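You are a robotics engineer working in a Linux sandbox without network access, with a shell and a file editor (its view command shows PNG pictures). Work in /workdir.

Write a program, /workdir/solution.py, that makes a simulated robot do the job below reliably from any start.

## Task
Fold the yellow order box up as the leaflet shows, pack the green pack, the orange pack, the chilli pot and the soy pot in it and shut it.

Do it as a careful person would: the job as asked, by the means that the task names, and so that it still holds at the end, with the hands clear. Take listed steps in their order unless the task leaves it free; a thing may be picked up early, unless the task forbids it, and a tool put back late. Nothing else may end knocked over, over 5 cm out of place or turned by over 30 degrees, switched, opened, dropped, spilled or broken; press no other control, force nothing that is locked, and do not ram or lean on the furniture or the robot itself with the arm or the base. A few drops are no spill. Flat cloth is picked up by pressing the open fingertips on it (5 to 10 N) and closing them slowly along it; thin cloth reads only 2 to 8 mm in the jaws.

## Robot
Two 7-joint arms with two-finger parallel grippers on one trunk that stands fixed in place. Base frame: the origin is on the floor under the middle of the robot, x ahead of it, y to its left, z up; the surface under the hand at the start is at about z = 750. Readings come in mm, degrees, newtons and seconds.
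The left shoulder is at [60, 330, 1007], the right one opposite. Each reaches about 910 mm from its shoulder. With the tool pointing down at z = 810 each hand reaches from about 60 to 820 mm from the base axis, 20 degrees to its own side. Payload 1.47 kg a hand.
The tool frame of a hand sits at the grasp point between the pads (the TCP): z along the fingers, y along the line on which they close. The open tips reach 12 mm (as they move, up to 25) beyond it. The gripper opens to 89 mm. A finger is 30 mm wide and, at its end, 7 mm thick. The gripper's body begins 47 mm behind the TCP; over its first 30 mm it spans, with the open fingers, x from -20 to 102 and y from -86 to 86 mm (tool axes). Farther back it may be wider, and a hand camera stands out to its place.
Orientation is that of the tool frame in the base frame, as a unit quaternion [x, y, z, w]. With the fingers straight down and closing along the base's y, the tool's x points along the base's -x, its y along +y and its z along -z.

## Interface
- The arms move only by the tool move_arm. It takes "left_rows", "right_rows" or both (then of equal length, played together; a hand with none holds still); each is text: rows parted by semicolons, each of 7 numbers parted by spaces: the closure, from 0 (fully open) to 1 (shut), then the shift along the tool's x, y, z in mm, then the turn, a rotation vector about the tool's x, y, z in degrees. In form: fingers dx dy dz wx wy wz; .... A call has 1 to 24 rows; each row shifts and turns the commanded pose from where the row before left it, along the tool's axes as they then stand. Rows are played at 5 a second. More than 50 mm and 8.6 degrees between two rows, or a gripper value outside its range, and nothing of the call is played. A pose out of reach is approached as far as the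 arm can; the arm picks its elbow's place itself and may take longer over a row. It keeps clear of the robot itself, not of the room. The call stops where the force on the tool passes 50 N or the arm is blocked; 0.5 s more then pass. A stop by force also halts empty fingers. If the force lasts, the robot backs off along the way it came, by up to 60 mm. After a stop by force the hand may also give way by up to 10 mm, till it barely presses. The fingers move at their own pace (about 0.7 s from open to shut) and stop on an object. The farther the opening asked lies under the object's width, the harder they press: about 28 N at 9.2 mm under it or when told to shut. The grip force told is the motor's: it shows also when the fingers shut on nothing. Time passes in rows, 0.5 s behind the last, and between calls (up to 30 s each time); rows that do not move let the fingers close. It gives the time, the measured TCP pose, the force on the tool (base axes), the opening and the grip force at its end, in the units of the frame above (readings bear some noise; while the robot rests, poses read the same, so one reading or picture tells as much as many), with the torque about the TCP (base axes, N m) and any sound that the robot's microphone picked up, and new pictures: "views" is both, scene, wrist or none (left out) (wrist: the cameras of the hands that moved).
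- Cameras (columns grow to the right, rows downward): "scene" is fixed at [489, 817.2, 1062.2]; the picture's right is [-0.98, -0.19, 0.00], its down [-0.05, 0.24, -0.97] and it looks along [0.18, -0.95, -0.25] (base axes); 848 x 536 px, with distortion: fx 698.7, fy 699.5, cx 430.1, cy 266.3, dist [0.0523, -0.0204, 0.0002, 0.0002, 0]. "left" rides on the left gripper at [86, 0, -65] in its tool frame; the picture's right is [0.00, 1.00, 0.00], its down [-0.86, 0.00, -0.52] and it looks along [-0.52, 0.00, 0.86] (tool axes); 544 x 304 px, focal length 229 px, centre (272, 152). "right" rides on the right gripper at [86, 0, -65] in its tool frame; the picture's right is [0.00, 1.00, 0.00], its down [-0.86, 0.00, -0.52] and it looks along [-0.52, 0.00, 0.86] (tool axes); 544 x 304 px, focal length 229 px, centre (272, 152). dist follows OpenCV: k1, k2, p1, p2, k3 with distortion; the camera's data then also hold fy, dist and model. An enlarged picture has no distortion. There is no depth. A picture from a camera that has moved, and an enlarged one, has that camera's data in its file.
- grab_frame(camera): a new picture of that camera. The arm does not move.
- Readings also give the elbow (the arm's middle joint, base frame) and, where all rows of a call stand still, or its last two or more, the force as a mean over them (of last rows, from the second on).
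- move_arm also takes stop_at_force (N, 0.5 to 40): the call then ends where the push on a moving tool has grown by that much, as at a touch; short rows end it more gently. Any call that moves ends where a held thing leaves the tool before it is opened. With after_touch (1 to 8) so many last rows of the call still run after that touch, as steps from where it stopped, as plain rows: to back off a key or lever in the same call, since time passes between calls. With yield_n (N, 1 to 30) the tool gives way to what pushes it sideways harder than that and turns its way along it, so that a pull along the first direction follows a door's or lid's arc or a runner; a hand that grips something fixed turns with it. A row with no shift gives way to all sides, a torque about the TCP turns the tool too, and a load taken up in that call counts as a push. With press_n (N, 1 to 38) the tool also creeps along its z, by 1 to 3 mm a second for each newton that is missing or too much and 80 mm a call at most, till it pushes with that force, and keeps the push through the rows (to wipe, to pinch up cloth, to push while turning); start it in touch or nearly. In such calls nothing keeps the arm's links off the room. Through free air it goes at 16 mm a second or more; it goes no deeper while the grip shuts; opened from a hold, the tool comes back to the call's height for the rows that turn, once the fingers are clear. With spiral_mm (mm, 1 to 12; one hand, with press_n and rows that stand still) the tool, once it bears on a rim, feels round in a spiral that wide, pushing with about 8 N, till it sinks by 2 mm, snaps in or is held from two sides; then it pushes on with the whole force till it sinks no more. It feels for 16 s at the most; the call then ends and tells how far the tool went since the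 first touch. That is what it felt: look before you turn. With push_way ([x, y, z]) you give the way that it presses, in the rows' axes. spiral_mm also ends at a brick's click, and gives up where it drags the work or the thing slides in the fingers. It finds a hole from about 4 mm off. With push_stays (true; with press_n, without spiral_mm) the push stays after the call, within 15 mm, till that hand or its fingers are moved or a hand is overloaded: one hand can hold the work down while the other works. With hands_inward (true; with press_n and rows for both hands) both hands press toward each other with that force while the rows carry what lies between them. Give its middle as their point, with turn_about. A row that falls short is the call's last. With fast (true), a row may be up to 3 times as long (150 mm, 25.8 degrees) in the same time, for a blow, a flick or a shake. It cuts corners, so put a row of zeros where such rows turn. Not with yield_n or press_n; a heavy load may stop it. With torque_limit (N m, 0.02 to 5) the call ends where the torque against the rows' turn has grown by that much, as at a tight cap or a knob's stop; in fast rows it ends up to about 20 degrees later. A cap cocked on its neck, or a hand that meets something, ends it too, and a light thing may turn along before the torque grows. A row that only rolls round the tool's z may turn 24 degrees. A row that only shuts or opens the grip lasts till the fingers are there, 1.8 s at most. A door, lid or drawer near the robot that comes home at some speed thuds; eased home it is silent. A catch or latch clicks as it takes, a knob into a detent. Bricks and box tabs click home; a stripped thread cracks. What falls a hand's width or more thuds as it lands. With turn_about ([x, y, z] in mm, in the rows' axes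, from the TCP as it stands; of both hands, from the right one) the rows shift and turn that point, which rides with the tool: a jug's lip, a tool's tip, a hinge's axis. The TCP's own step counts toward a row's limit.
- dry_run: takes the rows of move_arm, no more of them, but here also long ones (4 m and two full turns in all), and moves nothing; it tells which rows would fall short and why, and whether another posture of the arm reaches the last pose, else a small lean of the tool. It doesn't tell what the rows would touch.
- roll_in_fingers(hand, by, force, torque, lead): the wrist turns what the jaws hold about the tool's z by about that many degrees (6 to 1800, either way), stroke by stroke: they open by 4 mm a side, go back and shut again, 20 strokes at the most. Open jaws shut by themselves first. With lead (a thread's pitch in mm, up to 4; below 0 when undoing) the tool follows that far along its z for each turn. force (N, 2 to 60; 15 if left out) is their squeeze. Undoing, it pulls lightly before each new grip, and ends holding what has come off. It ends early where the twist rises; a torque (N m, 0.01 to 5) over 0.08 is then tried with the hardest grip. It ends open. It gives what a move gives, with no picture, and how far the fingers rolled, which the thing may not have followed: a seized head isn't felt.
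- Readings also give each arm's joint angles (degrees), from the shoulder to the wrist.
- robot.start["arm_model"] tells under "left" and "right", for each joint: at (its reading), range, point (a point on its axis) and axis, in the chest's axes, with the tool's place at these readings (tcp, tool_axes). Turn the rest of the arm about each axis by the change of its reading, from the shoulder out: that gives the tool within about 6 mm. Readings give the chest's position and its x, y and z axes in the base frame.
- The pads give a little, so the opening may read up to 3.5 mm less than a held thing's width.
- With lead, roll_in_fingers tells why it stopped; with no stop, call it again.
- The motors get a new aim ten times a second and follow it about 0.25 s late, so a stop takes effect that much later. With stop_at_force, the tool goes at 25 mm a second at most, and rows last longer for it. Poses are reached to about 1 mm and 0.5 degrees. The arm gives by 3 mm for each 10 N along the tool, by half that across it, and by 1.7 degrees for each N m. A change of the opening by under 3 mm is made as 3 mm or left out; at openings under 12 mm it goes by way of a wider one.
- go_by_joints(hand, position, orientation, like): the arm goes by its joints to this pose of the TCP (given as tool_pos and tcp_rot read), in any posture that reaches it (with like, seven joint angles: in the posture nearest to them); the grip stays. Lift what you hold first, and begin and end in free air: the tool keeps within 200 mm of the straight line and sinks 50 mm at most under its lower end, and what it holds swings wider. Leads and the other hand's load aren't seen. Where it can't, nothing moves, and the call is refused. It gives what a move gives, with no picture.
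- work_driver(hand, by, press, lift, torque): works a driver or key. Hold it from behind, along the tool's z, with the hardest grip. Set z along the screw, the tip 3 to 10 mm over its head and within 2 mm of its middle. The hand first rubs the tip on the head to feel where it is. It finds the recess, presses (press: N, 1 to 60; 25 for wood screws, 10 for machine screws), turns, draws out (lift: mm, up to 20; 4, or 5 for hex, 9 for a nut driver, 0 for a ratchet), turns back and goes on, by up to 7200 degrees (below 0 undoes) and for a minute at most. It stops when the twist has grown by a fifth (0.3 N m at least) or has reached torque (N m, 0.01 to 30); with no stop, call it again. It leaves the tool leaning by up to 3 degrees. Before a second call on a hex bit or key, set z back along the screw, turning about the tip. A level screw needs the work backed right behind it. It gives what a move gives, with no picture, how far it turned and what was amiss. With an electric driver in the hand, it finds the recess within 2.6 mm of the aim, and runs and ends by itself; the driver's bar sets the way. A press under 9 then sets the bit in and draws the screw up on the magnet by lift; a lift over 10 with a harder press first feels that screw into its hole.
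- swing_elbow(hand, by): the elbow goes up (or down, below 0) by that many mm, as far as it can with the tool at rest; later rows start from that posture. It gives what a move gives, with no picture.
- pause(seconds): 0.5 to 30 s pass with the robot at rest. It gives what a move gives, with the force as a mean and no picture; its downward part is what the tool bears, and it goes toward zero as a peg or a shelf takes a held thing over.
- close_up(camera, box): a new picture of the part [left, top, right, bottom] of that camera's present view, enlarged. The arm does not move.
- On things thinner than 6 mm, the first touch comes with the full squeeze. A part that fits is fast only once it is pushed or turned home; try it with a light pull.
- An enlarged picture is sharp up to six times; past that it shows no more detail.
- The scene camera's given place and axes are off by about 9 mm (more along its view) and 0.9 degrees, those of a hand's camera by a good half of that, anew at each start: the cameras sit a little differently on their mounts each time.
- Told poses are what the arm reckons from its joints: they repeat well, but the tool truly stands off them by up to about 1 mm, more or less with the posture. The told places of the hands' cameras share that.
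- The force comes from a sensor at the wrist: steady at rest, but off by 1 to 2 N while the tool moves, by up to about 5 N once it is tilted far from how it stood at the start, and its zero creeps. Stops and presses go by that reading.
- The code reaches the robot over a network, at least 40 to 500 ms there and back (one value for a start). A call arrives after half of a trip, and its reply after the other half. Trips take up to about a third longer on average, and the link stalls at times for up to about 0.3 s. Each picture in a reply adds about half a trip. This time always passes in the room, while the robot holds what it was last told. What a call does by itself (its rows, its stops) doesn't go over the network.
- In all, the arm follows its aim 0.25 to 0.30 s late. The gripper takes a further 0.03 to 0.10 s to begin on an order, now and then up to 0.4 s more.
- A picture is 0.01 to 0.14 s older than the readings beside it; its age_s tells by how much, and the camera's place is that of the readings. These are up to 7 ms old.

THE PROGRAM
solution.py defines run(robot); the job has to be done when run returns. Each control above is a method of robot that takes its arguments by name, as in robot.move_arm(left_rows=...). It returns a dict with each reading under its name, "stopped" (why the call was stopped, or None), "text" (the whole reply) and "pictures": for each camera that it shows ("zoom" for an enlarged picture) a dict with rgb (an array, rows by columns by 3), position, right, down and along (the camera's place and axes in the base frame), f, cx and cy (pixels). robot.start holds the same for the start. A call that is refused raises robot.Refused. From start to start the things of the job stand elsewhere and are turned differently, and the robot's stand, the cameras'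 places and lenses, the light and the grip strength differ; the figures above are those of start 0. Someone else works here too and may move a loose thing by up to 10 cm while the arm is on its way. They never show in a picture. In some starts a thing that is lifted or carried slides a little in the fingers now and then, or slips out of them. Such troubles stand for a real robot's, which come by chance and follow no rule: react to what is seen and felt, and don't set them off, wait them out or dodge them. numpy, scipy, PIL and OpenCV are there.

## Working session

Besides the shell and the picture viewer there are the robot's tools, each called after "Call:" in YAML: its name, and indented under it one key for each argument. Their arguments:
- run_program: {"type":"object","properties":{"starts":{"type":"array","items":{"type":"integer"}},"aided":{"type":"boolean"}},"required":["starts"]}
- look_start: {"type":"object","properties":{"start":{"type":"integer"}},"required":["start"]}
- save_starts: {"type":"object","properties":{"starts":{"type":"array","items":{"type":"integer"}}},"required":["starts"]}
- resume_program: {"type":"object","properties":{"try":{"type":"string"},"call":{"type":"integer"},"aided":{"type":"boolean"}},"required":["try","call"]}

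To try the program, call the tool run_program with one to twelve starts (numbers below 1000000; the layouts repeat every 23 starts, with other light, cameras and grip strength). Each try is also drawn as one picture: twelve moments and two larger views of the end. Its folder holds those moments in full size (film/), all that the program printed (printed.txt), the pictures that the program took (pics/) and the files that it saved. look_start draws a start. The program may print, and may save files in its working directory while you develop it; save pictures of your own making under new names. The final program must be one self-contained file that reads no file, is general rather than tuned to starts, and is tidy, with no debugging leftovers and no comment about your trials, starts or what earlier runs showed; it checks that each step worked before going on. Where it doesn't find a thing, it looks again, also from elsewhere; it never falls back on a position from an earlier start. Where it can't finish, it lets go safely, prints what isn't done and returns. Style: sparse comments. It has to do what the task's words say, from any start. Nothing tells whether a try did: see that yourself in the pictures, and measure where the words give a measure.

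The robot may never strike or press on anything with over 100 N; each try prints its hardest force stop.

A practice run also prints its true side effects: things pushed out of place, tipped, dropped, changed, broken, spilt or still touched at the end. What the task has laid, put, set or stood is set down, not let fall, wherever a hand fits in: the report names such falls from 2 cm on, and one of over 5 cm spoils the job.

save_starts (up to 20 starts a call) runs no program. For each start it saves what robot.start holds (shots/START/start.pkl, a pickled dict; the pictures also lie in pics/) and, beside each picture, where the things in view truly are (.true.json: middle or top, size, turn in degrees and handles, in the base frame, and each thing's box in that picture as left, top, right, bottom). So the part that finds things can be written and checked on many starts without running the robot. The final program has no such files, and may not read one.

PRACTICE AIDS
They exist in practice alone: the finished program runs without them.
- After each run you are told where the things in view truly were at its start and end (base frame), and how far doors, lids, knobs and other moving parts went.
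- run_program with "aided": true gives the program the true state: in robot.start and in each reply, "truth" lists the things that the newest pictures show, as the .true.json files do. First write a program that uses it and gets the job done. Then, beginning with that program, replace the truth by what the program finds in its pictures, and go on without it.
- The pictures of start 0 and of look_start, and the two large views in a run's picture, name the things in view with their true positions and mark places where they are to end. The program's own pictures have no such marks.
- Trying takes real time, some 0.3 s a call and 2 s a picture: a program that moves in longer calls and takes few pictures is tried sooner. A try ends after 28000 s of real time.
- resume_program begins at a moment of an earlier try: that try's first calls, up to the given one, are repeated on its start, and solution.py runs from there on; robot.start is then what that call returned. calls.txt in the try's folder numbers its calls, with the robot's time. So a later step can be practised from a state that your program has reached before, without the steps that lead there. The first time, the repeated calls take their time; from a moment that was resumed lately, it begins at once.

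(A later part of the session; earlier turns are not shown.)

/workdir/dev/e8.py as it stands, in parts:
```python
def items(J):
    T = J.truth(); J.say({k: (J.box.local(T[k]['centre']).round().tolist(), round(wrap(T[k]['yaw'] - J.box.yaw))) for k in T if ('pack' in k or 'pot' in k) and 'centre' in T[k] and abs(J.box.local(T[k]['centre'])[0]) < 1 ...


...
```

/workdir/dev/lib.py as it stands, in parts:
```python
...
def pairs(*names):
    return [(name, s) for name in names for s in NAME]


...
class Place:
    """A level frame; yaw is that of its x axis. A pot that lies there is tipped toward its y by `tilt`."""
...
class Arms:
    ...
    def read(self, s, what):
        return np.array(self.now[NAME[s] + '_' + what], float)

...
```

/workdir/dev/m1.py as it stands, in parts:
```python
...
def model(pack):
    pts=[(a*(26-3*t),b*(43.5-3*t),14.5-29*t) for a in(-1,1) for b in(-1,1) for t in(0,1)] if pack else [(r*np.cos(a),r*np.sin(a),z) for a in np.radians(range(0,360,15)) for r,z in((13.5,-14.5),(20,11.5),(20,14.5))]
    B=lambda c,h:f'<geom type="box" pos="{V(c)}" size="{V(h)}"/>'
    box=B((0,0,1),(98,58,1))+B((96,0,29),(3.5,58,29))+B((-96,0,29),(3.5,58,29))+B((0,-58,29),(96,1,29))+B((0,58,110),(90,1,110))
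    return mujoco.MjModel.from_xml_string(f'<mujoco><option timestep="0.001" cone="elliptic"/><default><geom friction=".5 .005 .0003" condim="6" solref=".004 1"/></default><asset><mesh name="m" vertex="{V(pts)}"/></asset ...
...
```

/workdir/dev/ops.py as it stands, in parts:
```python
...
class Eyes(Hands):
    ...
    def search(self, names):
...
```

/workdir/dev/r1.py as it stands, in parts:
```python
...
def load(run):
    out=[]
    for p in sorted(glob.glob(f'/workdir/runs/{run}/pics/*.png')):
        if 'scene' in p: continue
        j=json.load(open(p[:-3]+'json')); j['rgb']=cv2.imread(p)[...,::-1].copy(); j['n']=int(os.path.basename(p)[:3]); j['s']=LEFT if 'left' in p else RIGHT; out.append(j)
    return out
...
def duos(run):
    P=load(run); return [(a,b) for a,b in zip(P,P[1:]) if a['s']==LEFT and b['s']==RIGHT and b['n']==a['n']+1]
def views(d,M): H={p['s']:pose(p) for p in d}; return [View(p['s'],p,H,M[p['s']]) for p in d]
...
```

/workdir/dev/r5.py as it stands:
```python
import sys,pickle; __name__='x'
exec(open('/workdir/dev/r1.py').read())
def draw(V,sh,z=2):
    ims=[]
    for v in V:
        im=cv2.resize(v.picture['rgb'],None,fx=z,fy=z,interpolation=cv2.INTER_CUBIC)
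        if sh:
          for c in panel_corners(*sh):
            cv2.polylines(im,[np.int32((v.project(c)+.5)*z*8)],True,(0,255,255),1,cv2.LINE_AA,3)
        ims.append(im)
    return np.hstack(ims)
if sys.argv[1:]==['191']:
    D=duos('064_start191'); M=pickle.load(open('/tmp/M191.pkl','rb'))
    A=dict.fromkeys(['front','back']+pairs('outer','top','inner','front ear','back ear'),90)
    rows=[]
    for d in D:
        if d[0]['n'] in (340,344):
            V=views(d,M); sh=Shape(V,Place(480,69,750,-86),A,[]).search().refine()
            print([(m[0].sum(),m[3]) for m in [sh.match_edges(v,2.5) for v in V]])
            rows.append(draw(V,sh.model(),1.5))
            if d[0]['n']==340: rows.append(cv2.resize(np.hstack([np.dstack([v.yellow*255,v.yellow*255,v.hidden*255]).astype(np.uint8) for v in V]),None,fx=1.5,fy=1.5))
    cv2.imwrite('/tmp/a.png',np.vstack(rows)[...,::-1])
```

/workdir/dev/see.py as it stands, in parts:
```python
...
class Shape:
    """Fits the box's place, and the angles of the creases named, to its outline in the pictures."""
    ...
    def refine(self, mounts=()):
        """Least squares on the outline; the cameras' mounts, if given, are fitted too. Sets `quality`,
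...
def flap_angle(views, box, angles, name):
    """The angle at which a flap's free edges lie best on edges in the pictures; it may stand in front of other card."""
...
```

View /tmp/a.png

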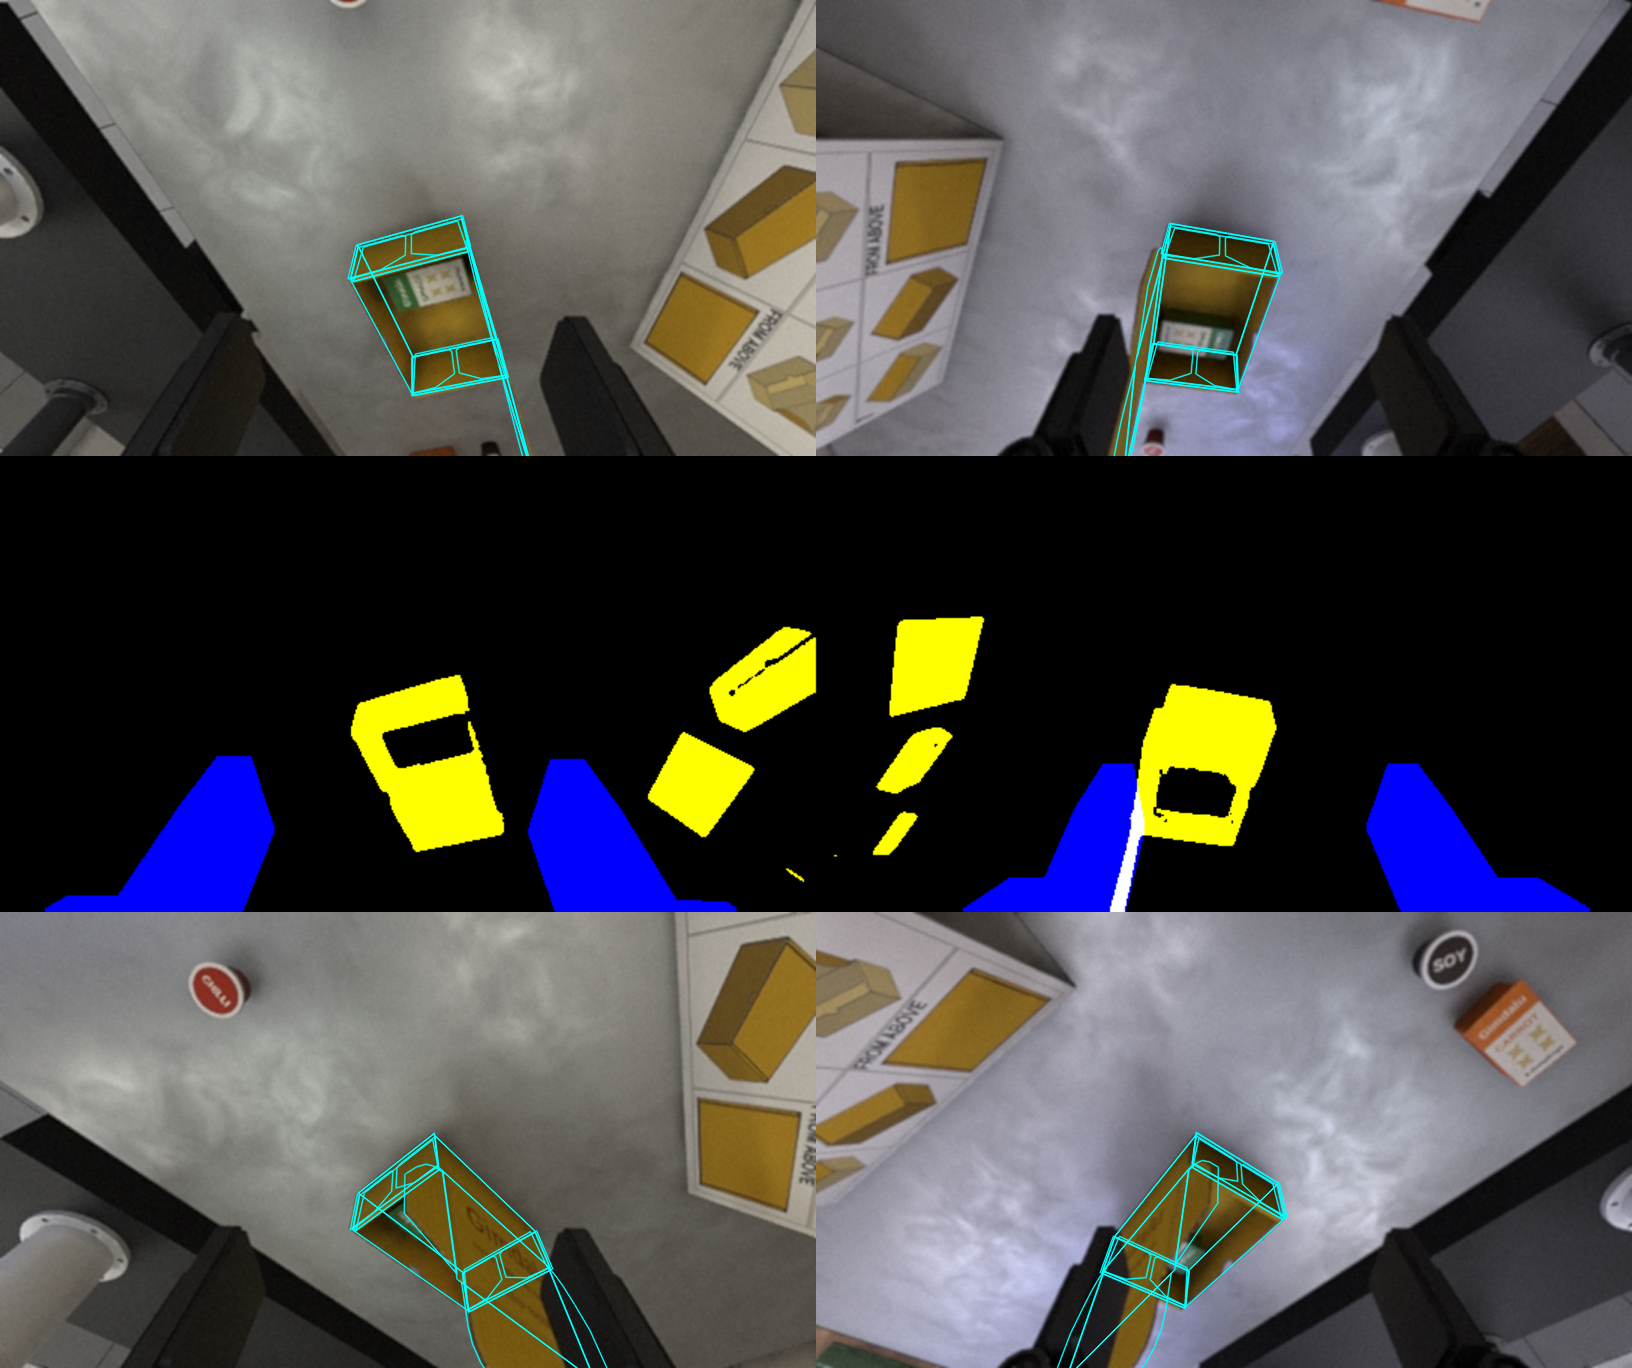

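```bash
cd /workdir && cat > dev/r6.py <<'E'
import sys,pickle
exec(open('/workdir/dev/r5.py').read())
D=duos('064_start195'); M=pickle.load(open('/tmp/M195.pkl','rb'))
be=pairs('back ear'); ears=pairs('front ear','back ear'); box=Place(470,-15,750,-90)
for d in D:
    n=d[0]['n']
    if n in (213,225,236): ang,free={'front':68,'back':95,**dict.fromkeys(be,-25)},['front','back']+be
    elif n==274: ang,free={'front':55,'back':85,**dict.fromkeys(ears,80)},['front','back']+ears
    else: continue
    V=views(d,M)
    if n==213: box=Place(400,-15,750,-90)
    sh=Shape(V,box,ang,free).search().refine(); box,A=sh.model(); print(n,round(sh.quality,2),sh.values.round(1))
print(ears,[flap_angle(V,box,A,e) for e in ears])
a=draw(V,None,4); b=draw(V,sh.model(),4)
crop=lambda im:np.hstack([im[400:1216,680:1500],im[400:1216,2176+680:2176+1500]])
cv2.imwrite('/tmp/a.png',np.vstack([crop(a),crop(b)])[...,::-1])
E
python3 dev/r6.py; ls runs/064_start195/film
```

```text
213 0.92 [381.  -17.3 -91.1  64.1  89.  -20.8 -22.7]
225 0.93 [463.  -16.  -89.   64.5  71.6 -12.  -12.3]
236 0.92 [480.5 -14.9 -88.8  64.5  73.9 -13.8 -13.6]
274 0.91 [481.1 -14.7 -88.9  57.6  74.4  76.7  73.9  70.5  72.5]
[('front ear', -1), ('front ear', 1), ('back ear', -1), ('back ear', 1)] [80, 80, 74, 74]
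00_0s.png
01_29s.png
02_55s.png
03_102s.png
04_136s.png
05_174s.png
06_232s.png
07_293s.png
08_369s.png
09_485s.png
10_599s.png
11_734s.png
```

View /tmp/a.png

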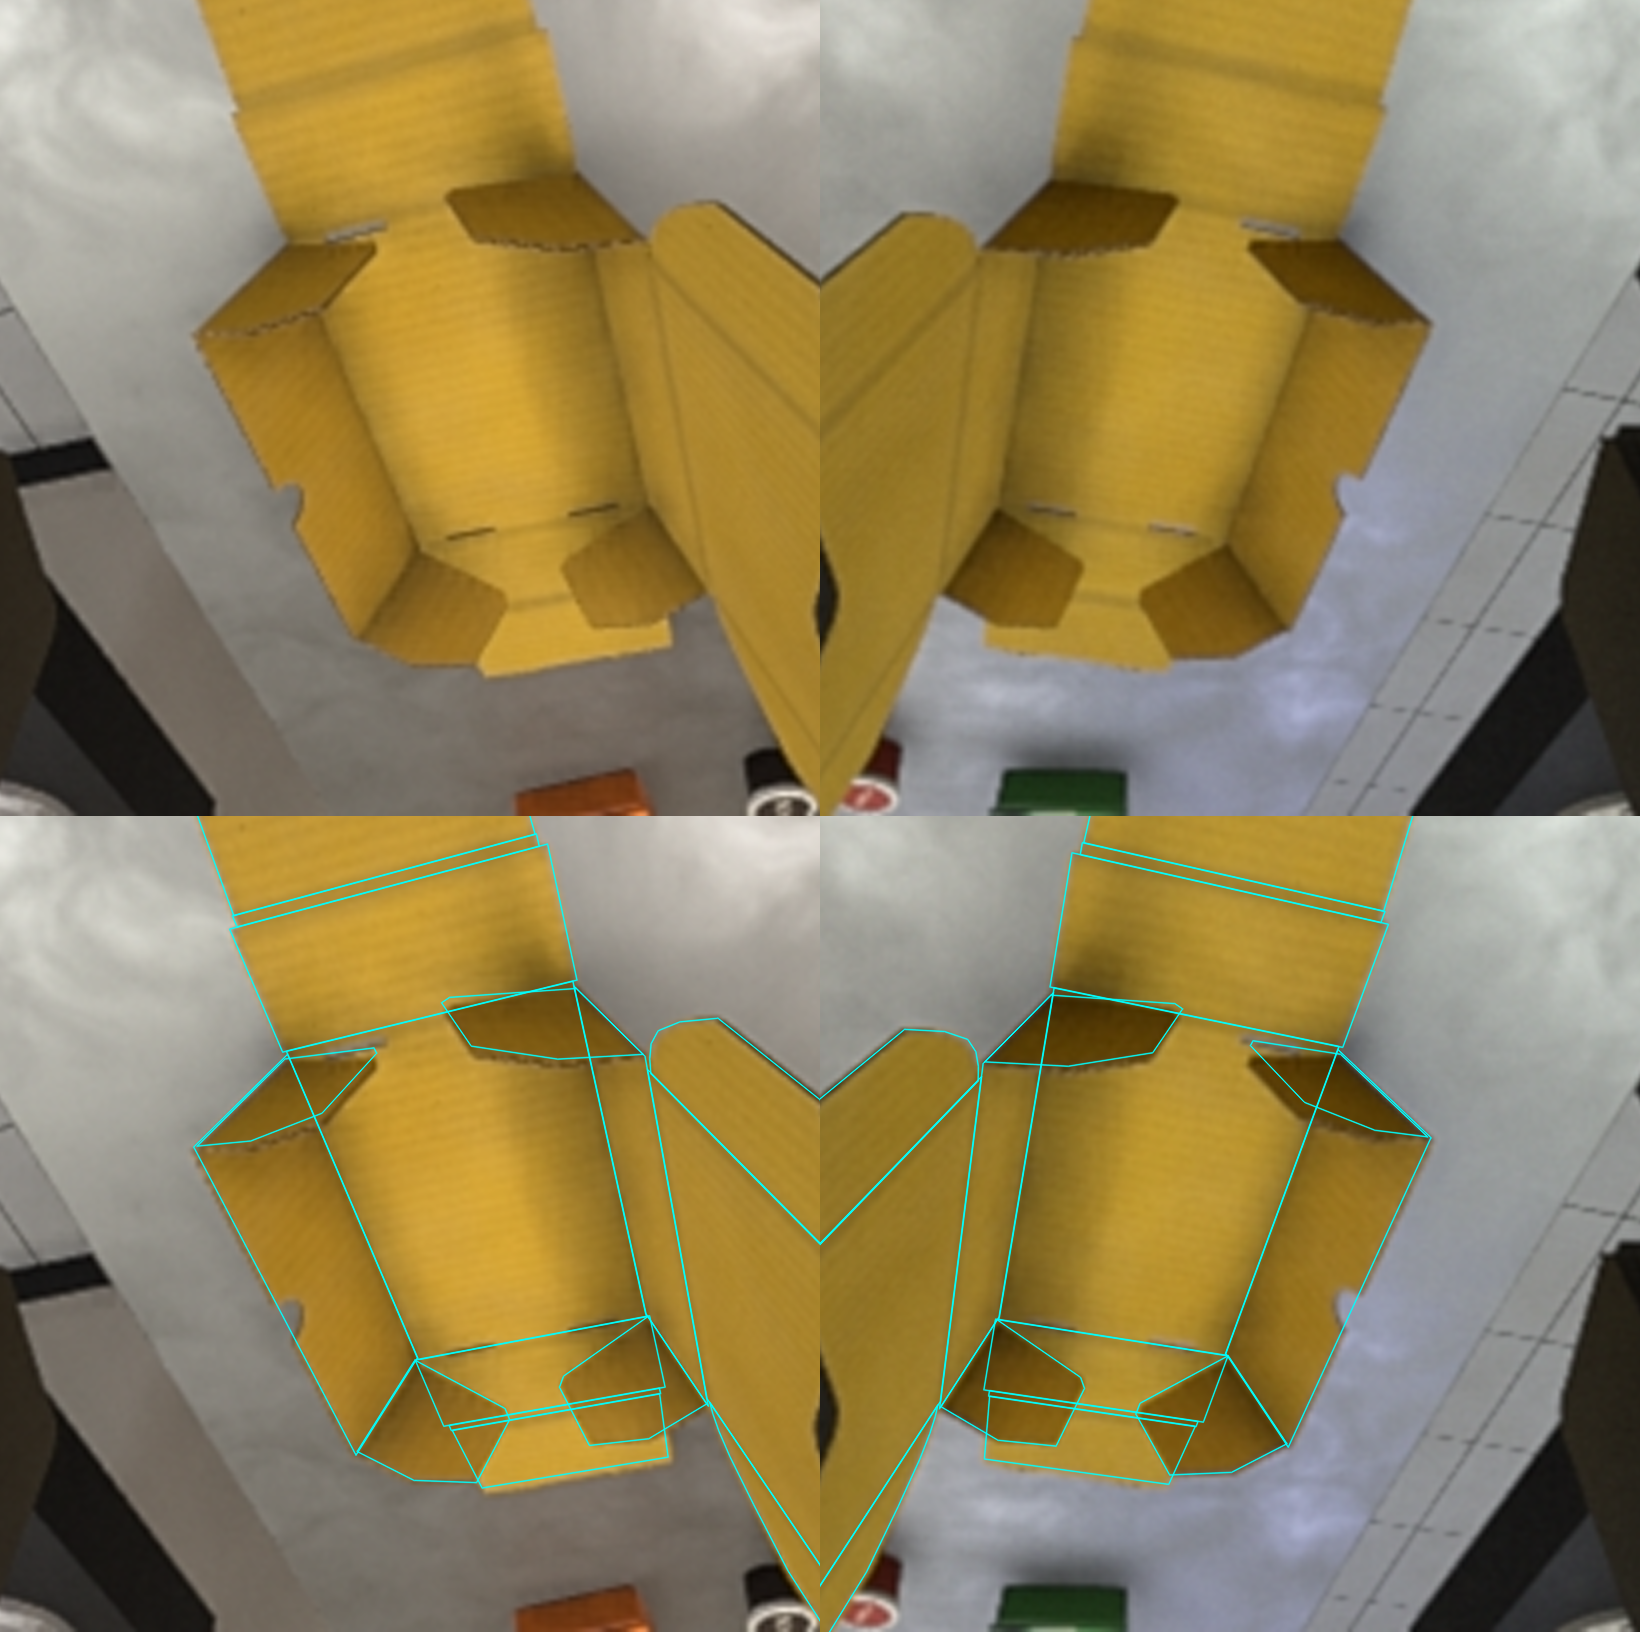

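```bash
cd /workdir && for f in runs/05[1259]_*/log.txt; do echo "== $f: $(grep -h 'ear pushed\|ears \[' $f | sed -e 's/ | J.*//' -e 's/ear pushed: //' -e 's/| box \[[^]]*\] -\?[0-9]*//' | cut -c1-95 | tr '\n' ';' )"; done | cut -c1-620 | head -40
```

```text
== runs/051_start46/log.txt: 237 back=83 Lbe=153  rF[ 1 -2 11];241 Lfe=160 Lbe=81 front=61  rF[ 1 -1 12];252 Lfe=85 front=59 Rbe=147  lF[-2 -4 14] rF[-1  2  0];256 back=80 front=61 Rfe=161 Rbe=78  lF[-1 -4 14] rF[-1  2  1];269 ears [84, 86, 80, 76]:  ;
== runs/051_start47/log.txt: 202 Lbe=149 Rbe=-19 back=80  rF[ 2 -5 15];206 Lbe=77 Lfe=157 front=60 back=78  rF[ 2 -5 15];217 Lfe=82 Rbe=150 front=58 back=81  lF[-2 -2 13] rF[-1 -3  2];221 Rfe=159 Rbe=77 front=60 back=77  lF[-1 -2 12] rF[ 0 -2  2];234 ears [82, 82, 78, 76]:  ;
== runs/051_start48/log.txt: 187 back=82 Lbe=148  lF[-2  0  0] rF[ 3 -2 10];191 front=58 Lfe=158 Lbe=77  lF[-1  1  0] rF[ 2 -2 10];202 Lfe=82 Rbe=146  lF[-2 -3 12] rF[ 0  1 -1];206 Rfe=159 Rbe=76 back=78  lF[-2 -3 12] rF[ 1  1 -1];217 ears [82, 84, 76, 74]:  ;
== runs/051_start49/log.txt: 252 Rbe=-25 Lbe=149  lF[-1  1 -1] rF[ 1 -3 14];256 Lfe=159 front=59 Lbe=77  rF[ 1 -3 13];267 Lfe=82 Rbe=148 front=57  lF[ 0 -1 11];271 Rbe=76 front=60 back=78 Rfe=158  lF[-1 -1 11];284 ears [82, 82, 78, 76]:  ;
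== runs/051_start50/log.txt: 241 Rbe=-21 back=81 Lbe=150  rF[ 1 -2 12];245 Lfe=159 Lbe=77  rF[ 1 -2 12];256 Rbe=152 Lfe=82  lF[-3 -3 15];260 Rbe=78 front=61 back=76 Rfe=159  lF[-2 -3 15];273 ears [82, 82, 76, 76]:  ;
== runs/051_start51/log.txt: 213 Lbe=152 back=79 Rbe=-19  lF[ 1 -2  0] rF[ 2 -2 14];217 Lbe=77 Lfe=158 front=59  lF[ 2 -1  0] rF[ 2 -2 13];228 Lfe=81 Rbe=150 front=57  lF[-1 -3 13];232 Rfe=158 back=75 Rbe=76 front=60  lF[-1 -3 13];245 ears [80, 82, 78, 76]:  ;
== runs/051_start52/log.txt: 212 Lbe=151 Rbe=-20  lF[-2  1  0] rF[ 1 -3 12];216 Lbe=76 Lfe=159  lF[-1  1  0] rF[ 1 -3 12];227 front=58 Lfe=81 Rbe=148 back=80  lF[-2 -2 13];231 Rfe=158 Rbe=75 back=75  lF[-2 -1 13];244 ears [82, 80, 76, 74]:  ;
== runs/051_start53/log.txt: 218 Lbe=151  rF[ 3 -3 13];222 Lbe=77 Lfe=159 front=60  rF[ 2 -3 13];233 Rbe=147 back=82 Lfe=82 front=58  lF[-1 -4 15];237 Rbe=76 Rfe=158 back=77  lF[ 0 -3 15];250 ears [84, 80, 78, 76]:  ;
== runs/051_start58/log.txt: 203 Lbe=152 back=81  rF[ 2 -3 13];207 Lfe=159 front=60 Lbe=78  rF[ 2 -2 13];218 Lfe=82 Rbe=147  lF[-2 -1 10];222 back=78 Rfe=160 Rbe=76  lF[-1 -1 10];235 ears [82, 84, 78, 74]:  ;
== runs/051_start60/log.txt: 179 back=81 Lbe=148  lF[-1 -1  0] rF[ 1 -2 11];183 front=60 Lfe=159 Lbe=76  rF[ 1 -2 10];194 Rbe=149 front=58 Lfe=82  lF[-1 -3 12] rF[ 1 -2  0];198 Rfe=159 Rbe=76 front=60 back=77  lF[-1 -3 12];209 ears [82, 82, 76, 76]:  ;
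== runs/051_start61/log.txt: 214 Rbe=-25 back=81 Lbe=152  lF[-1  1 -1] rF[ 3 -3 12];218 Lfe=160 Lbe=77 front=60  rF[ 2 -2 12];229 Rbe=153 Lfe=82 front=58  lF[-2 -3 14] rF[ 1 -1 -1];233 Rbe=78 Rfe=157 back=77 front=60  lF[-3 -3 14] rF[ 0  0 -2];246 ears [82, 82, 76, 78]:  ;
== runs/051_start66/log.txt: 213 Rbe=-21 back=80 Lbe=148  lF[ 2 -2  0] rF[ 0  0 10];217 Lfe=158 Lbe=75  rF[ 0  0 10];228 Rbe=150 Lfe=80 front=57  lF[ 0 -2 11];232 Rbe=76 Rfe=158 back=76 front=59  lF[ 0 -2 11];245 ears [80, 80, 76, 76]:  ;
== runs/052_start46/log.txt: 224 back=83 Lbe=151  rF[ 1 -3 13];228 Lfe=159 Lbe=80 front=60  rF[ 1 -2 12];239 Lfe=84 Rbe=150  lF[-1 -2 12] rF[0 2 0];243 back=80 Rfe=159 Rbe=79  lF[-1 -2 12] rF[-1  2  2];256 ears [86, 84, 82, 78]:  ;
== runs/052_start47/log.txt: 206 Lbe=150 Rbe=-19  rF[ 2 -4 16];210 Lbe=78 Lfe=160 front=60  rF[ 2 -4 16];221 Lfe=83 Rbe=149  lF[-2 -2 14] rF[ 0 -3  2];225 Rfe=160 Rbe=78 back=76  lF[-2 -2 14] rF[-1 -2  2];238 ears [82, 86, 78, 76]:  ;
== runs/052_start48/log.txt: 187 back=82 Lbe=152  lF[-2  0  0] rF[ 3 -3 10];191 Lfe=159 Lbe=78  rF[ 3 -2 10];202 Lfe=82 Rbe=147  lF[-1 -2 12] rF[ 1  1 -1];206 Rfe=159 Rbe=76 back=78  lF[-1 -2 11] rF[ 1  1 -1];217 ears [82, 82, 78, 74]:  ;
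== runs/052_start53/log.txt: 223 back=80 Lbe=147  rF[ 3 -3 13];227 Lbe=76 Lfe=158  rF[ 2 -2 13];238 Rbe=146 Lfe=82 front=57  lF[-1 -4 15];242 Rbe=75 Rfe=159 back=76 front=59  lF[-1 -4 15];255 ears [84, 82, 76, 76]:  ;
== runs/052_start54/log.txt: 227 Rbe=-25 Lbe=149 back=82  rF[ 2 -3 11];231 Lbe=78 Lfe=160 front=60  rF[ 1 -2 11];242 Rbe=148 Lfe=84 front=58  lF[-1 -3 16];246 Rbe=78 Rfe=159 back=78 front=61  lF[-1 -3 16];259 ears [84, 84, 78, 78]:  ;
== runs/052_start55/log.txt: 247 Lbe=148 back=82  rF[ 2 -4 12];251 Lfe=158 Lbe=77 back=80 front=60  lF[1 0 1] rF[ 2 -3 12];262 Rbe=150 Lfe=84 back=82 front=58  lF[-1 -2 13];266 Rbe=79 back=79 front=60 Rfe=160  lF[-1 -2 14];279 ears [84, 84, 78, 80]:  ;
== runs/052_start56/log.txt: 197 Lbe=153 back=83  rF[ 3 -3 13];201 front=61 Lbe=81 Lfe=159  lF[ 1  2 -2] rF[ 3 -3 14];212 front=59 Lfe=84 Rbe=147  lF[-2 -3 13];216 Rfe=159 Rbe=78 back=79  lF[-2 -2 13];229 ears [84, 84, 80, 78]:  ;
== runs/052_start57/log.txt: 222 Rbe=-26 Lbe=152 back=81  lF[-1  2  0] rF[ 1 -2 13];226 Lfe=160 Lbe=78 front=60  lF[-1  2  0] rF[ 1 -2 12];237 Lfe=82 Rbe=151 front=58  lF[-3 -2 14];241 Rbe=78 Rfe=158 back=78 front=61  lF[-3 -2 14] rF[-1  1 -1];254 ears [82, 82, 78, 78]:  ;
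== runs/055_start69/log.txt: 
== runs/055_start70/log.txt: 211 Lbe=147 back=79 Rbe=-19  rF[ 1 -3 13];215 Lbe=75 front=59 Lfe=158  rF[ 1 -3 13];226 front=57 Lfe=81 Rbe=148  lF[-2 -2 13];230 Rfe=159 front=59 back=76 Rbe=76  lF[-2 -2 13];243 ears [80, 82, 76, 76]:  ;
== runs/055_start71/log.txt: 198 Lbe=147 back=80  rF[ 0  0 12];202 Lfe=159 front=60 Lbe=76  rF[ 0  0 12];213 Lfe=82 front=58 Rbe=148  lF[-2 -3 12] rF[-1  1  1];217 Rfe=156 front=61 Rbe=76 back=75  lF[-2 -3 12] rF[-1  2  1];228 ears [82, 84, 76, 76]:   rF[-2  1  0];
== runs/055_start77/log.txt: 227 Lbe=154 Rbe=-23  rF[ 1 -4 11];231 Lbe=79 Lfe=160 front=61  rF[ 1 -3 11];242 Lfe=84 Rbe=152 front=59  lF[-2 -4 15] rF[-1 -1  0];246 back=77 Rbe=78 Rfe=158  lF[-2 -3 15];259 ears [84, 82, 80, 78]:  ;
== runs/055_start79/log.txt: 214 Lbe=149 back=83  rF[ 3 -2 12];218 Lbe=79 Lfe=160 front=60  rF[ 3 -2 12];229 Lfe=85 front=58 Rbe=149  lF[-1 -2 12] rF[ 1  0 -1];233 back=80 front=60 Rfe=160 Rbe=79  lF[-1 -2 12];246 ears [84, 86, 80, 78]:  ;
== runs/055_start82/log.txt: 236 Lbe=148 back=83  lF[ 1 -1  3] rF[ 2 -3 13];240 Lfe=159 front=58 Lbe=75  lF[1 0 2] rF[ 2 -3 13];251 Lfe=81 front=56 Rbe=147  lF[-1 -2 15];255 front=59 back=78 Rbe=75 Rfe=160  lF[-1 -3 15];268 ears [80, 82, 74, 74]:  ;
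== runs/055_start85/log.txt: 199 Lbe=148 back=82  rF[ 2 -3 14];203 Lfe=160 Lbe=77  rF[ 2 -3 13];214 Rbe=148 Lfe=83 front=58  lF[-1 -2 11];218 Rfe=161 Rbe=76 front=60 back=78  lF[-1 -1 11];231 ears [82, 82, 76, 74]:  ;
== runs/055_start86/log.txt: 219 Lbe=152 Rbe=-27  rF[ 2 -4 14];223 Lbe=78 front=60 Lfe=159  rF[ 2 -4 15];234 front=58 Lfe=82 Rbe=147  lF[-3 -3 14];238 Rfe=159 front=60 back=78 Rbe=76  lF[-2 -3 14];251 ears [82, 82, 78, 76]:  ;
== runs/055_start87/log.txt: 195 Lbe=149 back=80  rF[ 2 -3 13];199 Lfe=158 Lbe=76 front=60  rF[ 2 -2 13];210 Lfe=81 Rbe=150 front=58  lF[0 0 9];214 Rfe=157 Rbe=76 front=60 back=76  lF[0 0 9];226 ears [80, 80, 76, 76]:  ;
== runs/055_start88/log.txt: 189 Lbe=149 back=82  rF[ 2 -2 12];193 Lfe=161 front=60 Lbe=78  rF[ 1 -2 12];204 Lfe=84 front=58 Rbe=147  lF[-2 -3 15];208 Rfe=159 Rbe=76 back=79  lF[-1 -2 14];221 ears [84, 84, 78, 76]:  ;
== runs/055_start90/log.txt: 220 Lbe=147 Rbe=-26  rF[ 2 -3 12];224 Lbe=75 Lfe=160 front=58  rF[ 2 -3 12];235 Rbe=147 Lfe=82  lF[-2 -4 17];239 Rbe=75 Rfe=159 back=77  lF[-2 -4 16];252 ears [82, 82, 76, 74]:  ;
== runs/055_start91/log.txt: 230 Lbe=149  lF[-2  0  1] rF[ 3 -3 12];234 Lfe=159 Lbe=78 front=61  rF[ 2 -2 12];245 Rbe=148 Lfe=84 front=59  lF[-2 -3 15] rF[2 0 0];249 Rbe=77 Rfe=159 back=79  lF[-2 -3 16] rF[1 1 0];262 ears [84, 82, 78, 78]:  ;
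== runs/059_start157/log.txt: 220 ears [74, 88, 74, 80] needed 78: Lfe=74 ;226 Lbe=153 Lfe=83 front=56 back=76  rF[ 1 -2 11];230 Lbe=81 Lfe=161 back=74  rF[ 1 -2 11];239 ears [84, 88, 82, 78] needed 73:  ;
```

```bash
cd /workdir && cat runs/059*/log.txt | cut -c1-170 | head -50; cat dev/x4.py; cat from L S
```

```text
## turning the ears in
219 SURVEY q 0.89 at [536. -35.] -86 front 56/? back 79/? Lfe 71/? Rfe 85/88 Lbe 69/75 Rbe 61/80: Rwing=3 Rfe=88 Rbe=80 Lbe=75 | box [0 0 0] -0 | J 0,0,69,91 0,0,69,87 Ry
220 ears [74, 88, 74, 80] needed 78: Lfe=74 | box [0 0 0] -0 | J 0,0,69,91 0,0,69,87 Ry 0 z 0 0 t 586
226 ear pushed: Lbe=153 Lfe=83 front=56 back=76 | box [0 0 0] -0 rF[ 1 -2 11] | J 6,111,20,-4 5,22,31,91 Ry -316 z 1246 1249 t 610
230 ear pushed: Lbe=81 Lfe=161 back=74 | box [0 0 0] -0 rF[ 1 -2 11] | J 7,76,32,28 5,22,31,91 Ry -269 z 1246 1249 t 624
STOP 232 stopped in row 4 (right hand): the held thing left the tool; the comma
238 SURVEY q 0.90 at [536. -35.] -86 front 57/56 back 74/74 Lfe 81/84 Rfe 86/88 Lbe 75/81 Rbe 75/80: Lfe=84 | box [1 0 0] -0 | J 6,-1,70,94 0,0,69,85 Ry -317 z 1270 1249 
239 ears [84, 88, 82, 78] needed 73:  | box [1 0 0] -0 | J 6,-1,70,94 0,0,69,85 Ry -315 z 1288 1293 t 639
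## rolling the side walls in
247 gripped: back=92 | box [1 0 0] -0 | J 6,154,21,-33 14,27,96,-11 Ry -385 z 1273 1102 t 661
253 under 1.9: front=44 | box [ 0 -2 42] -0 tilt 16 lF[-1  0  1] | J 8,144,28,-21 25,41,52,-42 Ry -419 z 1273 1107 t 672
256 up: Rbe=89 Rinner=5 Rtop=5 Router=87 front=57 | box [0 0 0] -0 lF[-1  0  3] | J 6,153,21,-33 16,-25,14,36 Ry -405 z 1273 1239 t 679
260 150: Rfe=90 Rinner=66 Rtop=95 Router=90 front=90 | box [0 0 0] 1 lF[-3  0  1] rF[2 0 2] | J 19,70,25,59 7,-55,10,68 Ry -314 z 1264 1274 t 688
SOUND 262 click, click
264 pressed 13: Rinner=92 Rtop=88 | box [1 1 0] 1 lF[0 2 0] rF[ 1 -1  8] | J 19,71,25,58 0,-129,14,143 Ry -293 z 1264 1261 t 694
266 latched 2 after 0:  | box [1 0 0] -0 | J 19,70,25,58 4,-52,9,65 Ry -292 z 1265 1261 t 698
269 pinch 6.5 23.0:  | box [-1  0  0] -0 | J 15,62,34,65 1,-50,8,64 Ry -292 z 1264 1274 t 702
275 under 6.5: back=87 Louter=2 | box [ 2  1 64] -0 tilt 1 lF[-3  0  0] rF[ 2  0 -1] | J 8,67,46,-48 10,-30,17,46 Ry -304 z 1265 1276 t 716
278 up: Linner=5 Lfe=89 Ltop=5 Louter=87 | box [-1  0  0] -0 lF[-1  1  1] | J -1,-34,22,62 1,-50,8,64 Ry -304 z 1265 1275 t 723
281 150: Lbe=90 Linner=57 Ltop=103 Louter=90 | box [0 1 0] -0 lF[-1  1  3] rF[ 2  0 -1] | J -4,-46,18,79 1,-50,8,64 Ry -289 z 1267 1275 t 731
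SOUND 283 click, click
STOP 283 stopped in row 6 (left hand): the held thing left the tool; the comman
286 pressed 13: Linner=90 Ltop=90 | box [0 1 0] -0 lF[-1 -1 10] | J -20,-98,16,133 1,-50,8,64 Ry -289 z 1252 1275 t 738
288 latched 2 after 0:  | box [-1  1  0] -0 | J -5,-45,17,78 1,-50,8,64 Ry -289 z 1252 1275 t 742
296 SURVEY q 0.87 at [537. -34.] -86 Louter 89/90 Router 89/90: back=89 | box [0 0 0] 0 | J 0,0,70,94 0,0,69,85 Ry -326 z 1248 1276 t 761
## packing
302 spot green pack 0.72 at [576. 347.] e [0. 2.] 0 tilt 0/0 z 750/764 yaw 285 
302 spot orange pack 0.85 at [ 612. -457.] e [ 0. -2.] -1 tilt 0/0 z 750/764 yaw 260 
302 spot chilli pot 0.72 at [720. 296.] e [2. 2.]  tilt 0/0 z 750/764 yaw 0 
302 spot soy pot 0.76 at [ 730. -456.] e [ 1. -2.]  tilt 0/0 z 750/764 yaw 0 
308 spot green pack 0.84 at [575. 346.] e [-1.  1.] 0 tilt 0/0 z 750/764 yaw 285 
313 gripped 50.2 17.6:  | box [0 0 0] 0 | J -5,7,63,7 0,0,70,85 Ry -327 z 1217 1292 t 818
316 carried True:  | box [0 0 0] 0 | J 20,-34,33,-114 0,0,70,85 Ry -315 z 1218 1292 t 829
324 SURVEY q 0.68 at [537. -34.] -86 :  | box [0 0 0] -0 | J 8,-1,71,94 0,0,70,85 Ry -315 z 1240 1292 t 846
324 spot green pack 0.82 at [536.   6.] e [ 0. -1.] 0 tilt 0/0 z 752/766 yaw 93 
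326 spot orange pack 0.75 at [ 611. -455.] e [-1.  0.] -1 tilt 0/0 z 750/764 yaw 260 
331 gripped 50.2 17.8:  | box [0 0 0] -0 | J 8,-1,71,94 -4,2,70,-3 Ry -374 z 1287 1180 t 860
334 carried True:  | box [0 0 0] -0 rF[-1  1 -2] | J 8,-1,71,94 24,-32,27,-129 Ry -374 z 1287 1181 t 871
344 SURVEY q 0.67 at [537. -34.] -86 :  | box [0 0 0] 0 | J 8,-1,71,94 0,0,69,85 Ry -325 z 1287 1254 t 892
344 spot orange pack 0.83 at [544. -79.] e [ 2. -2.] -1 tilt 0/0 z 752/766 yaw 93 
353 spot chilli pot 0.73 at [719. 293.] e [ 0. -1.]  tilt 0/0 z 750/764 yaw 0 
358 gripped 38.4 10.1:  | box [0 0 0] 0 | J 12,-25,75,-48 8,1,25,-132 Ry -326 z 1106 1249 t 932
361 carried True:  | box [0 0 0] 0 | J 31,-44,42,-107 8,1,25,-132 Ry -326 z 1108 1300 t 942
373 SURVEY q 0.70 at [537. -33.] -86 :  | box [1 0 0] 0 | J 0,0,70,93 7,0,69,86 Ry -326 z 1206 1293 t 975
373 spot chilli pot 0.81 at [567. -29.] e [1. 2.]  tilt 0/0 z 752/766 yaw 0 
376 spot soy pot 0.72 at [ 728. -454.] e [-0.  0.]  tilt 0/0 z 750/764 yaw 0 
381 gripped 38.0 10.7:  | box [1 0 0] 0 | J 0,0,70,93 8,-23,73,-61 Ry -368 z 1287 1097 t 991
384 carried True:  | box [1 0 0] 0 | J 0,0,70,93 33,-40,30,-118 Ry -366 z 1287 1099 t 1002
394 SURVEY q 0.70 at [537. -33.] -86 :  | box [1 0 0] 0 | J 0,0,71,93 0,0,69,86 Ry -328 z 1287 1248 t 1023
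394 spot soy pot 0.80 at [520. -32.] e [1. 2.]  tilt 0/0 z 752/766 yaw 0 

FIRST = 3
class X4(Job):
    def __init__(self, robot):
        super().__init__(robot)
        self.robot.n = 217
        self.mounts = {LEFT: np.array([1.9, -2, 7.1, -5, -.5, .2]), RIGHT: np.array([4, -4.4, -.9, -1.7, 1.7, 4.9])}
        self.box = Place(527.7, -19.4, 750, -88.3)
        self.goal = Place(533, -20, 750, -90); self.edge = Place(*self.goal.world([0, -85, 0]), -90)
        self.angles = {'front': 68, 'back': 95}
        self.skip = 2
    def fold_ears(self, s, to, needed):
        self.skip -= 1
        if self.skip < 0: super().fold_ears(s, to, needed)
    def fill(self):
        self.search(list(ITEMS))
        super().fill()
Job = X4
#!/bin/bash
# ./from RUN_startN CALL  -> dev/state.py
cd /workdir; d=$(ls -d runs/$1* | head -1); echo "STATE = '$(grep "^$2 " $d/states.txt | tail -1 | cut -d' ' -f2)'" > dev/state.py; echo $d $(wc -c < dev/state.py)
#!/bin/bash
# ./L RUN_START [from to]  compact log
cd /workdir; grep -v 'left the tool' runs/*$1/log.txt | awk -v a=${2:-0} -v b=${3:-9999} '{n=($1+0>0)?$1:$2+0} n>=a&&n<=b || /^##|^FAIL/' | sed 's/ Ry / /; s/: *|/ |/' | cut -c1-${W:-170}
#!/usr/bin/env python3
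# anomalies of a run number
import sys,glob,re
for d in sorted(glob.glob(f'/workdir/runs/{sys.argv[1]}*')):
    L=[l.rstrip() for l in open(d+'/log.txt')]; print('==',d.split('/')[-1],L[-1].split('|')[0][:80],L[-1][-6:]); out=[]
    info=[]
    for k,l in enumerate(L):
        h=l.split(' | J')[0]; bad=False
        if 'left the tool' in l: continue
        if re.match('STOP|FAILED|Trace',l) or 'INTERR' in l or 'weak' in l or 'carried False' in l or re.match(r'NOTE.*reach',l): bad=True
        m=re.search(r'SURVEY q ([\d.]+).*box \[ *(-?\d+) +(-?\d+) +(-?\d+)\] (-?\d+)',l)
        if m and (float(m[1])<.72 or max(abs(int(m[i])) for i in (2,3,4))>3 or abs(int(m[5]))>1): bad=True
        if m and any(abs(int(a)-int(b))>12 for n,a,b in re.findall(r'(\w+) (-?\d+)/(-?\d+)',l) if n not in('front','Lwing','Rwing')): bad=True
        m=re.search(r'spot \w+ \w+ ([\d.]+).* e \[ *(-?\d+)\. +(-?\d+)\.\]',l)
        if m and (float(m[1])>=.5 and max(abs(int(m[2])),abs(int(m[3])))>4): bad=True
        m=re.search(r'J (-?\d+),\S+ (-?\d+),\S+ Ry (-?\d+)',l)
        if m and (abs(int(m[1]))>60 or abs(int(m[2]))>60 or int(m[3])<-400) and not any('J ' in o for o in out[-1:]): out.append(l.split(':')[0].split('|')[0][:30]+' '+l.split('|')[-1])
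        if 'bent' in l and 'bent' not in L[k+1]: info.append('bent '+re.search(r'bent (\d+)',l)[1]+'/'+str(re.findall(r'back=(\d+)',' '.join(L[k-3:k+1]))[-1:]))
        if ' ears [' in l: info.append(re.search(r'ears \[.*?\]',l)[0].replace(' ',''))
        if 'latched' in l: info.append('lat'+''.join(re.search(r'latched (\d+) after (\d+)',l).groups()))
        if 'dragged' in l: info.append('d')
        if bad: out.append(h[:150])
    print('  ',' '.join(info)); [print('  ',o) for o in out[:int(sys.argv[2]) if len(sys.argv)>2 else 8]]
```

```bash
cd /workdir && cat > dev/audit.py <<'E'
import sys,glob,re,collections,numpy as np
D=collections.defaultdict(list)
for f in sum([glob.glob(f'/workdir/runs/{r}_*/log.txt') for r in sys.argv[1:]],[]):
    st=''
    for l in open(f):
        if l.startswith('##'): st=l[3:].strip()[:12]
        m=re.search(r'SURVEY q ([\d.]+) at \[.*?\] -?\d+ (.*?):',l)
        if m:
            k=','.join(n for n,_,_ in re.findall(r'(\w+) (-?\d+)/(\S+)',m[2]))
            D[st+' q '+k].append(float(m[1]))
            for n,a,b in re.findall(r'(\w+) (-?\d+)/(-?\d+)',m[2]):
                if 'e' not in n[-1:]: D[st+' '+k+' > '+n].append(int(a))
        m=re.search(r'spot (\w+ \w+) ([\d.]+).* z (\d+)/.*',l)
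        if m and not l.rstrip().endswith('F'): D[st+' spot '+m[1]+(' boxed' if m[3] in('752','753') else '')].append(float(m[2]))
        for pat in (r'(CALIBRATED) q ([\d.]+)',r'(wing pinched) ([\d.]+)',r'\d (pinch) ([\d.]+)',r'(latched) (\d)',r'latched \d (after) (\d)',r'(pressed) (\d+)',r'(under) ([\d.]+)',r'(gripped) (3[\d.]+) ',r'(gripped) ([45][\d.]+) '):
            m=re.search(pat,l)
            if m: D[pat[:22]].append(float(m[2]))
        m=re.search(r'ears \[(.*?)\]',l)
        if m:
            for n,v in zip(('Lfe','Rfe','Lbe','Rbe'),m[1].split(',')): D['ears '+n].append(int(v))
for k,v in D.items(): v=np.sort(v); print('%-48s n=%3d low %s med %g max %g'%(k,len(v),v[:3],np.median(v),v[-1]))
E
python3 dev/audit.py 051 052 055
```

```text
(CALIBRATED) q ([\d.]+                           n= 32 low [0.9  0.93 0.93] med 0.965 max 0.99
finding the  spot green pack                     n= 32 low [0.72 0.72 0.78] med 0.855 max 0.88
finding the  spot orange pack                    n= 32 low [0.83 0.85 0.85] med 0.85 max 0.88
finding the  spot chilli pot                     n= 32 low [0.69 0.71 0.72] med 0.755 max 0.82
finding the  spot soy pot                        n= 32 low [0.68 0.71 0.71] med 0.76 max 0.81
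laying the b spot green pack                     n= 68 low [0.23 0.53 0.67] med 0.82 max 0.88
(gripped) ([45][\d.]+)                           n=123 low [46.4 46.9 49.9] med 50 max 50.5
laying the b spot orange pack                    n= 58 low [0.64 0.67 0.67] med 0.85 max 0.88
laying the b spot chilli pot                     n= 50 low [0.63 0.7  0.71] med 0.76 max 0.83
(gripped) (3[\d.]+)                              n=100 low [34.  34.3 35. ] med 38.4 max 38.9
laying the b spot soy pot                        n= 44 low [0.62 0.66 0.66] med 0.75 max 0.79
laying the b q                                   n=122 low [0.74 0.75 0.86] med 0.94 max 0.99
raising the  q back                              n= 32 low [0.52 0.7  0.8 ] med 0.89 max 0.96
raising the  back > back                         n= 32 low [ 0 21 21] med 22 max 23
raising the  q front,back                        n= 31 low [0.91 0.93 0.93] med 0.95 max 0.97
raising the  front,back > front                  n= 31 low [66 67 67] med 69 max 71
raising the  front,back > back                   n= 31 low [21 21 21] med 22 max 23
raising the  q front,back,Lbe,Rbe                n= 62 low [0.82 0.83 0.83] med 0.92 max 0.97
raising the  front,back,Lbe,Rbe > front          n= 62 low [47 51 52] med 56 max 67
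raising the  front,back,Lbe,Rbe > back           n= 62 low [69 70 70] med 85.5 max 98
turning the  q front,back,Lfe,Rfe,Lbe,Rbe        n= 31 low [0.81 0.82 0.88] med 0.92 max 0.96
turning the  front,back,Lfe,Rfe,Lbe,Rbe > front  n= 31 low [57 57 57] med 59 max 62
turning the  front,back,Lfe,Rfe,Lbe,Rbe > back   n= 31 low [74 74 75] med 76 max 80
ears Lfe                                         n= 31 low [80 80 80] med 82 max 86
ears Rfe                                         n= 31 low [80 80 80] med 82 max 86
ears Lbe                                         n= 31 low [74 76 76] med 78 max 82
ears Rbe                                         n= 31 low [74 74 74] med 76 max 80
(pressed) (\d+)                                  n= 62 low [7. 7. 7.] med 11 max 13
(latched) (\d)                                   n= 62 low [0. 0. 2.] med 2 max 2
latched \d (after) (\d                           n= 62 low [0. 0. 0.] med 1 max 4
rolling the  q Louter,Router                     n= 31 low [0.75 0.79 0.81] med 0.9 max 0.95
rolling the  Louter,Router > Louter              n= 31 low [-1 88 88] med 89 max 90
rolling the  Louter,Router > Router              n= 31 low [86 87 88] med 89 max 90
packing spot green pack                          n=124 low [0.62 0.65 0.65] med 0.78 max 0.84
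packing q                                        n=183 low [0.73 0.76 0.77] med 0.88 max 0.96
packing spot orange pack                         n=131 low [0.56 0.68 0.68] med 0.82 max 0.84
packing spot chilli pot                          n=111 low [0.   0.38 0.39] med 0.81 max 0.86
packing spot soy pot                             n= 96 low [0.65 0.65 0.66] med 0.8 max 0.84
(wing pinched) ([\d.]+                           n= 56 low [6.6 6.6 6.6] med 7.2 max 7.4
folding the  q lid,tuck                          n= 28 low [0.9  0.9  0.91] med 0.95 max 0.99
folding the  lid,tuck > lid                      n= 28 low [6 6 6] med 7 max 7
folding the  lid,tuck > tuck                     n= 28 low [69 70 70] med 71 max 74
shutting the q lid                               n= 34 low [0.72 0.76 0.77] med 0.97 max 0.98
shutting the lid > lid                           n= 34 low [40 41 41] med 86 max 86
packing spot orange pack boxed                   n= 16 low [0.8  0.8  0.81] med 0.825 max 0.83
packing spot chilli pot boxed                    n= 12 low [0.8  0.81 0.81] med 0.82 max 0.84
packing spot soy pot boxed                       n= 12 low [0.81 0.81 0.81] med 0.81 max 0.83
packing spot green pack boxed                    n= 13 low [0.7  0.7  0.74] med 0.79 max 0.82
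(under) ([\d.]+)                                 n= 22 low [1.9 1.9 1.9] med 4.2 max 6.8
\d (pinch) ([\d.]+)                              n= 11 low [6.3 6.3 6.4] med 6.4 max 6.5
```

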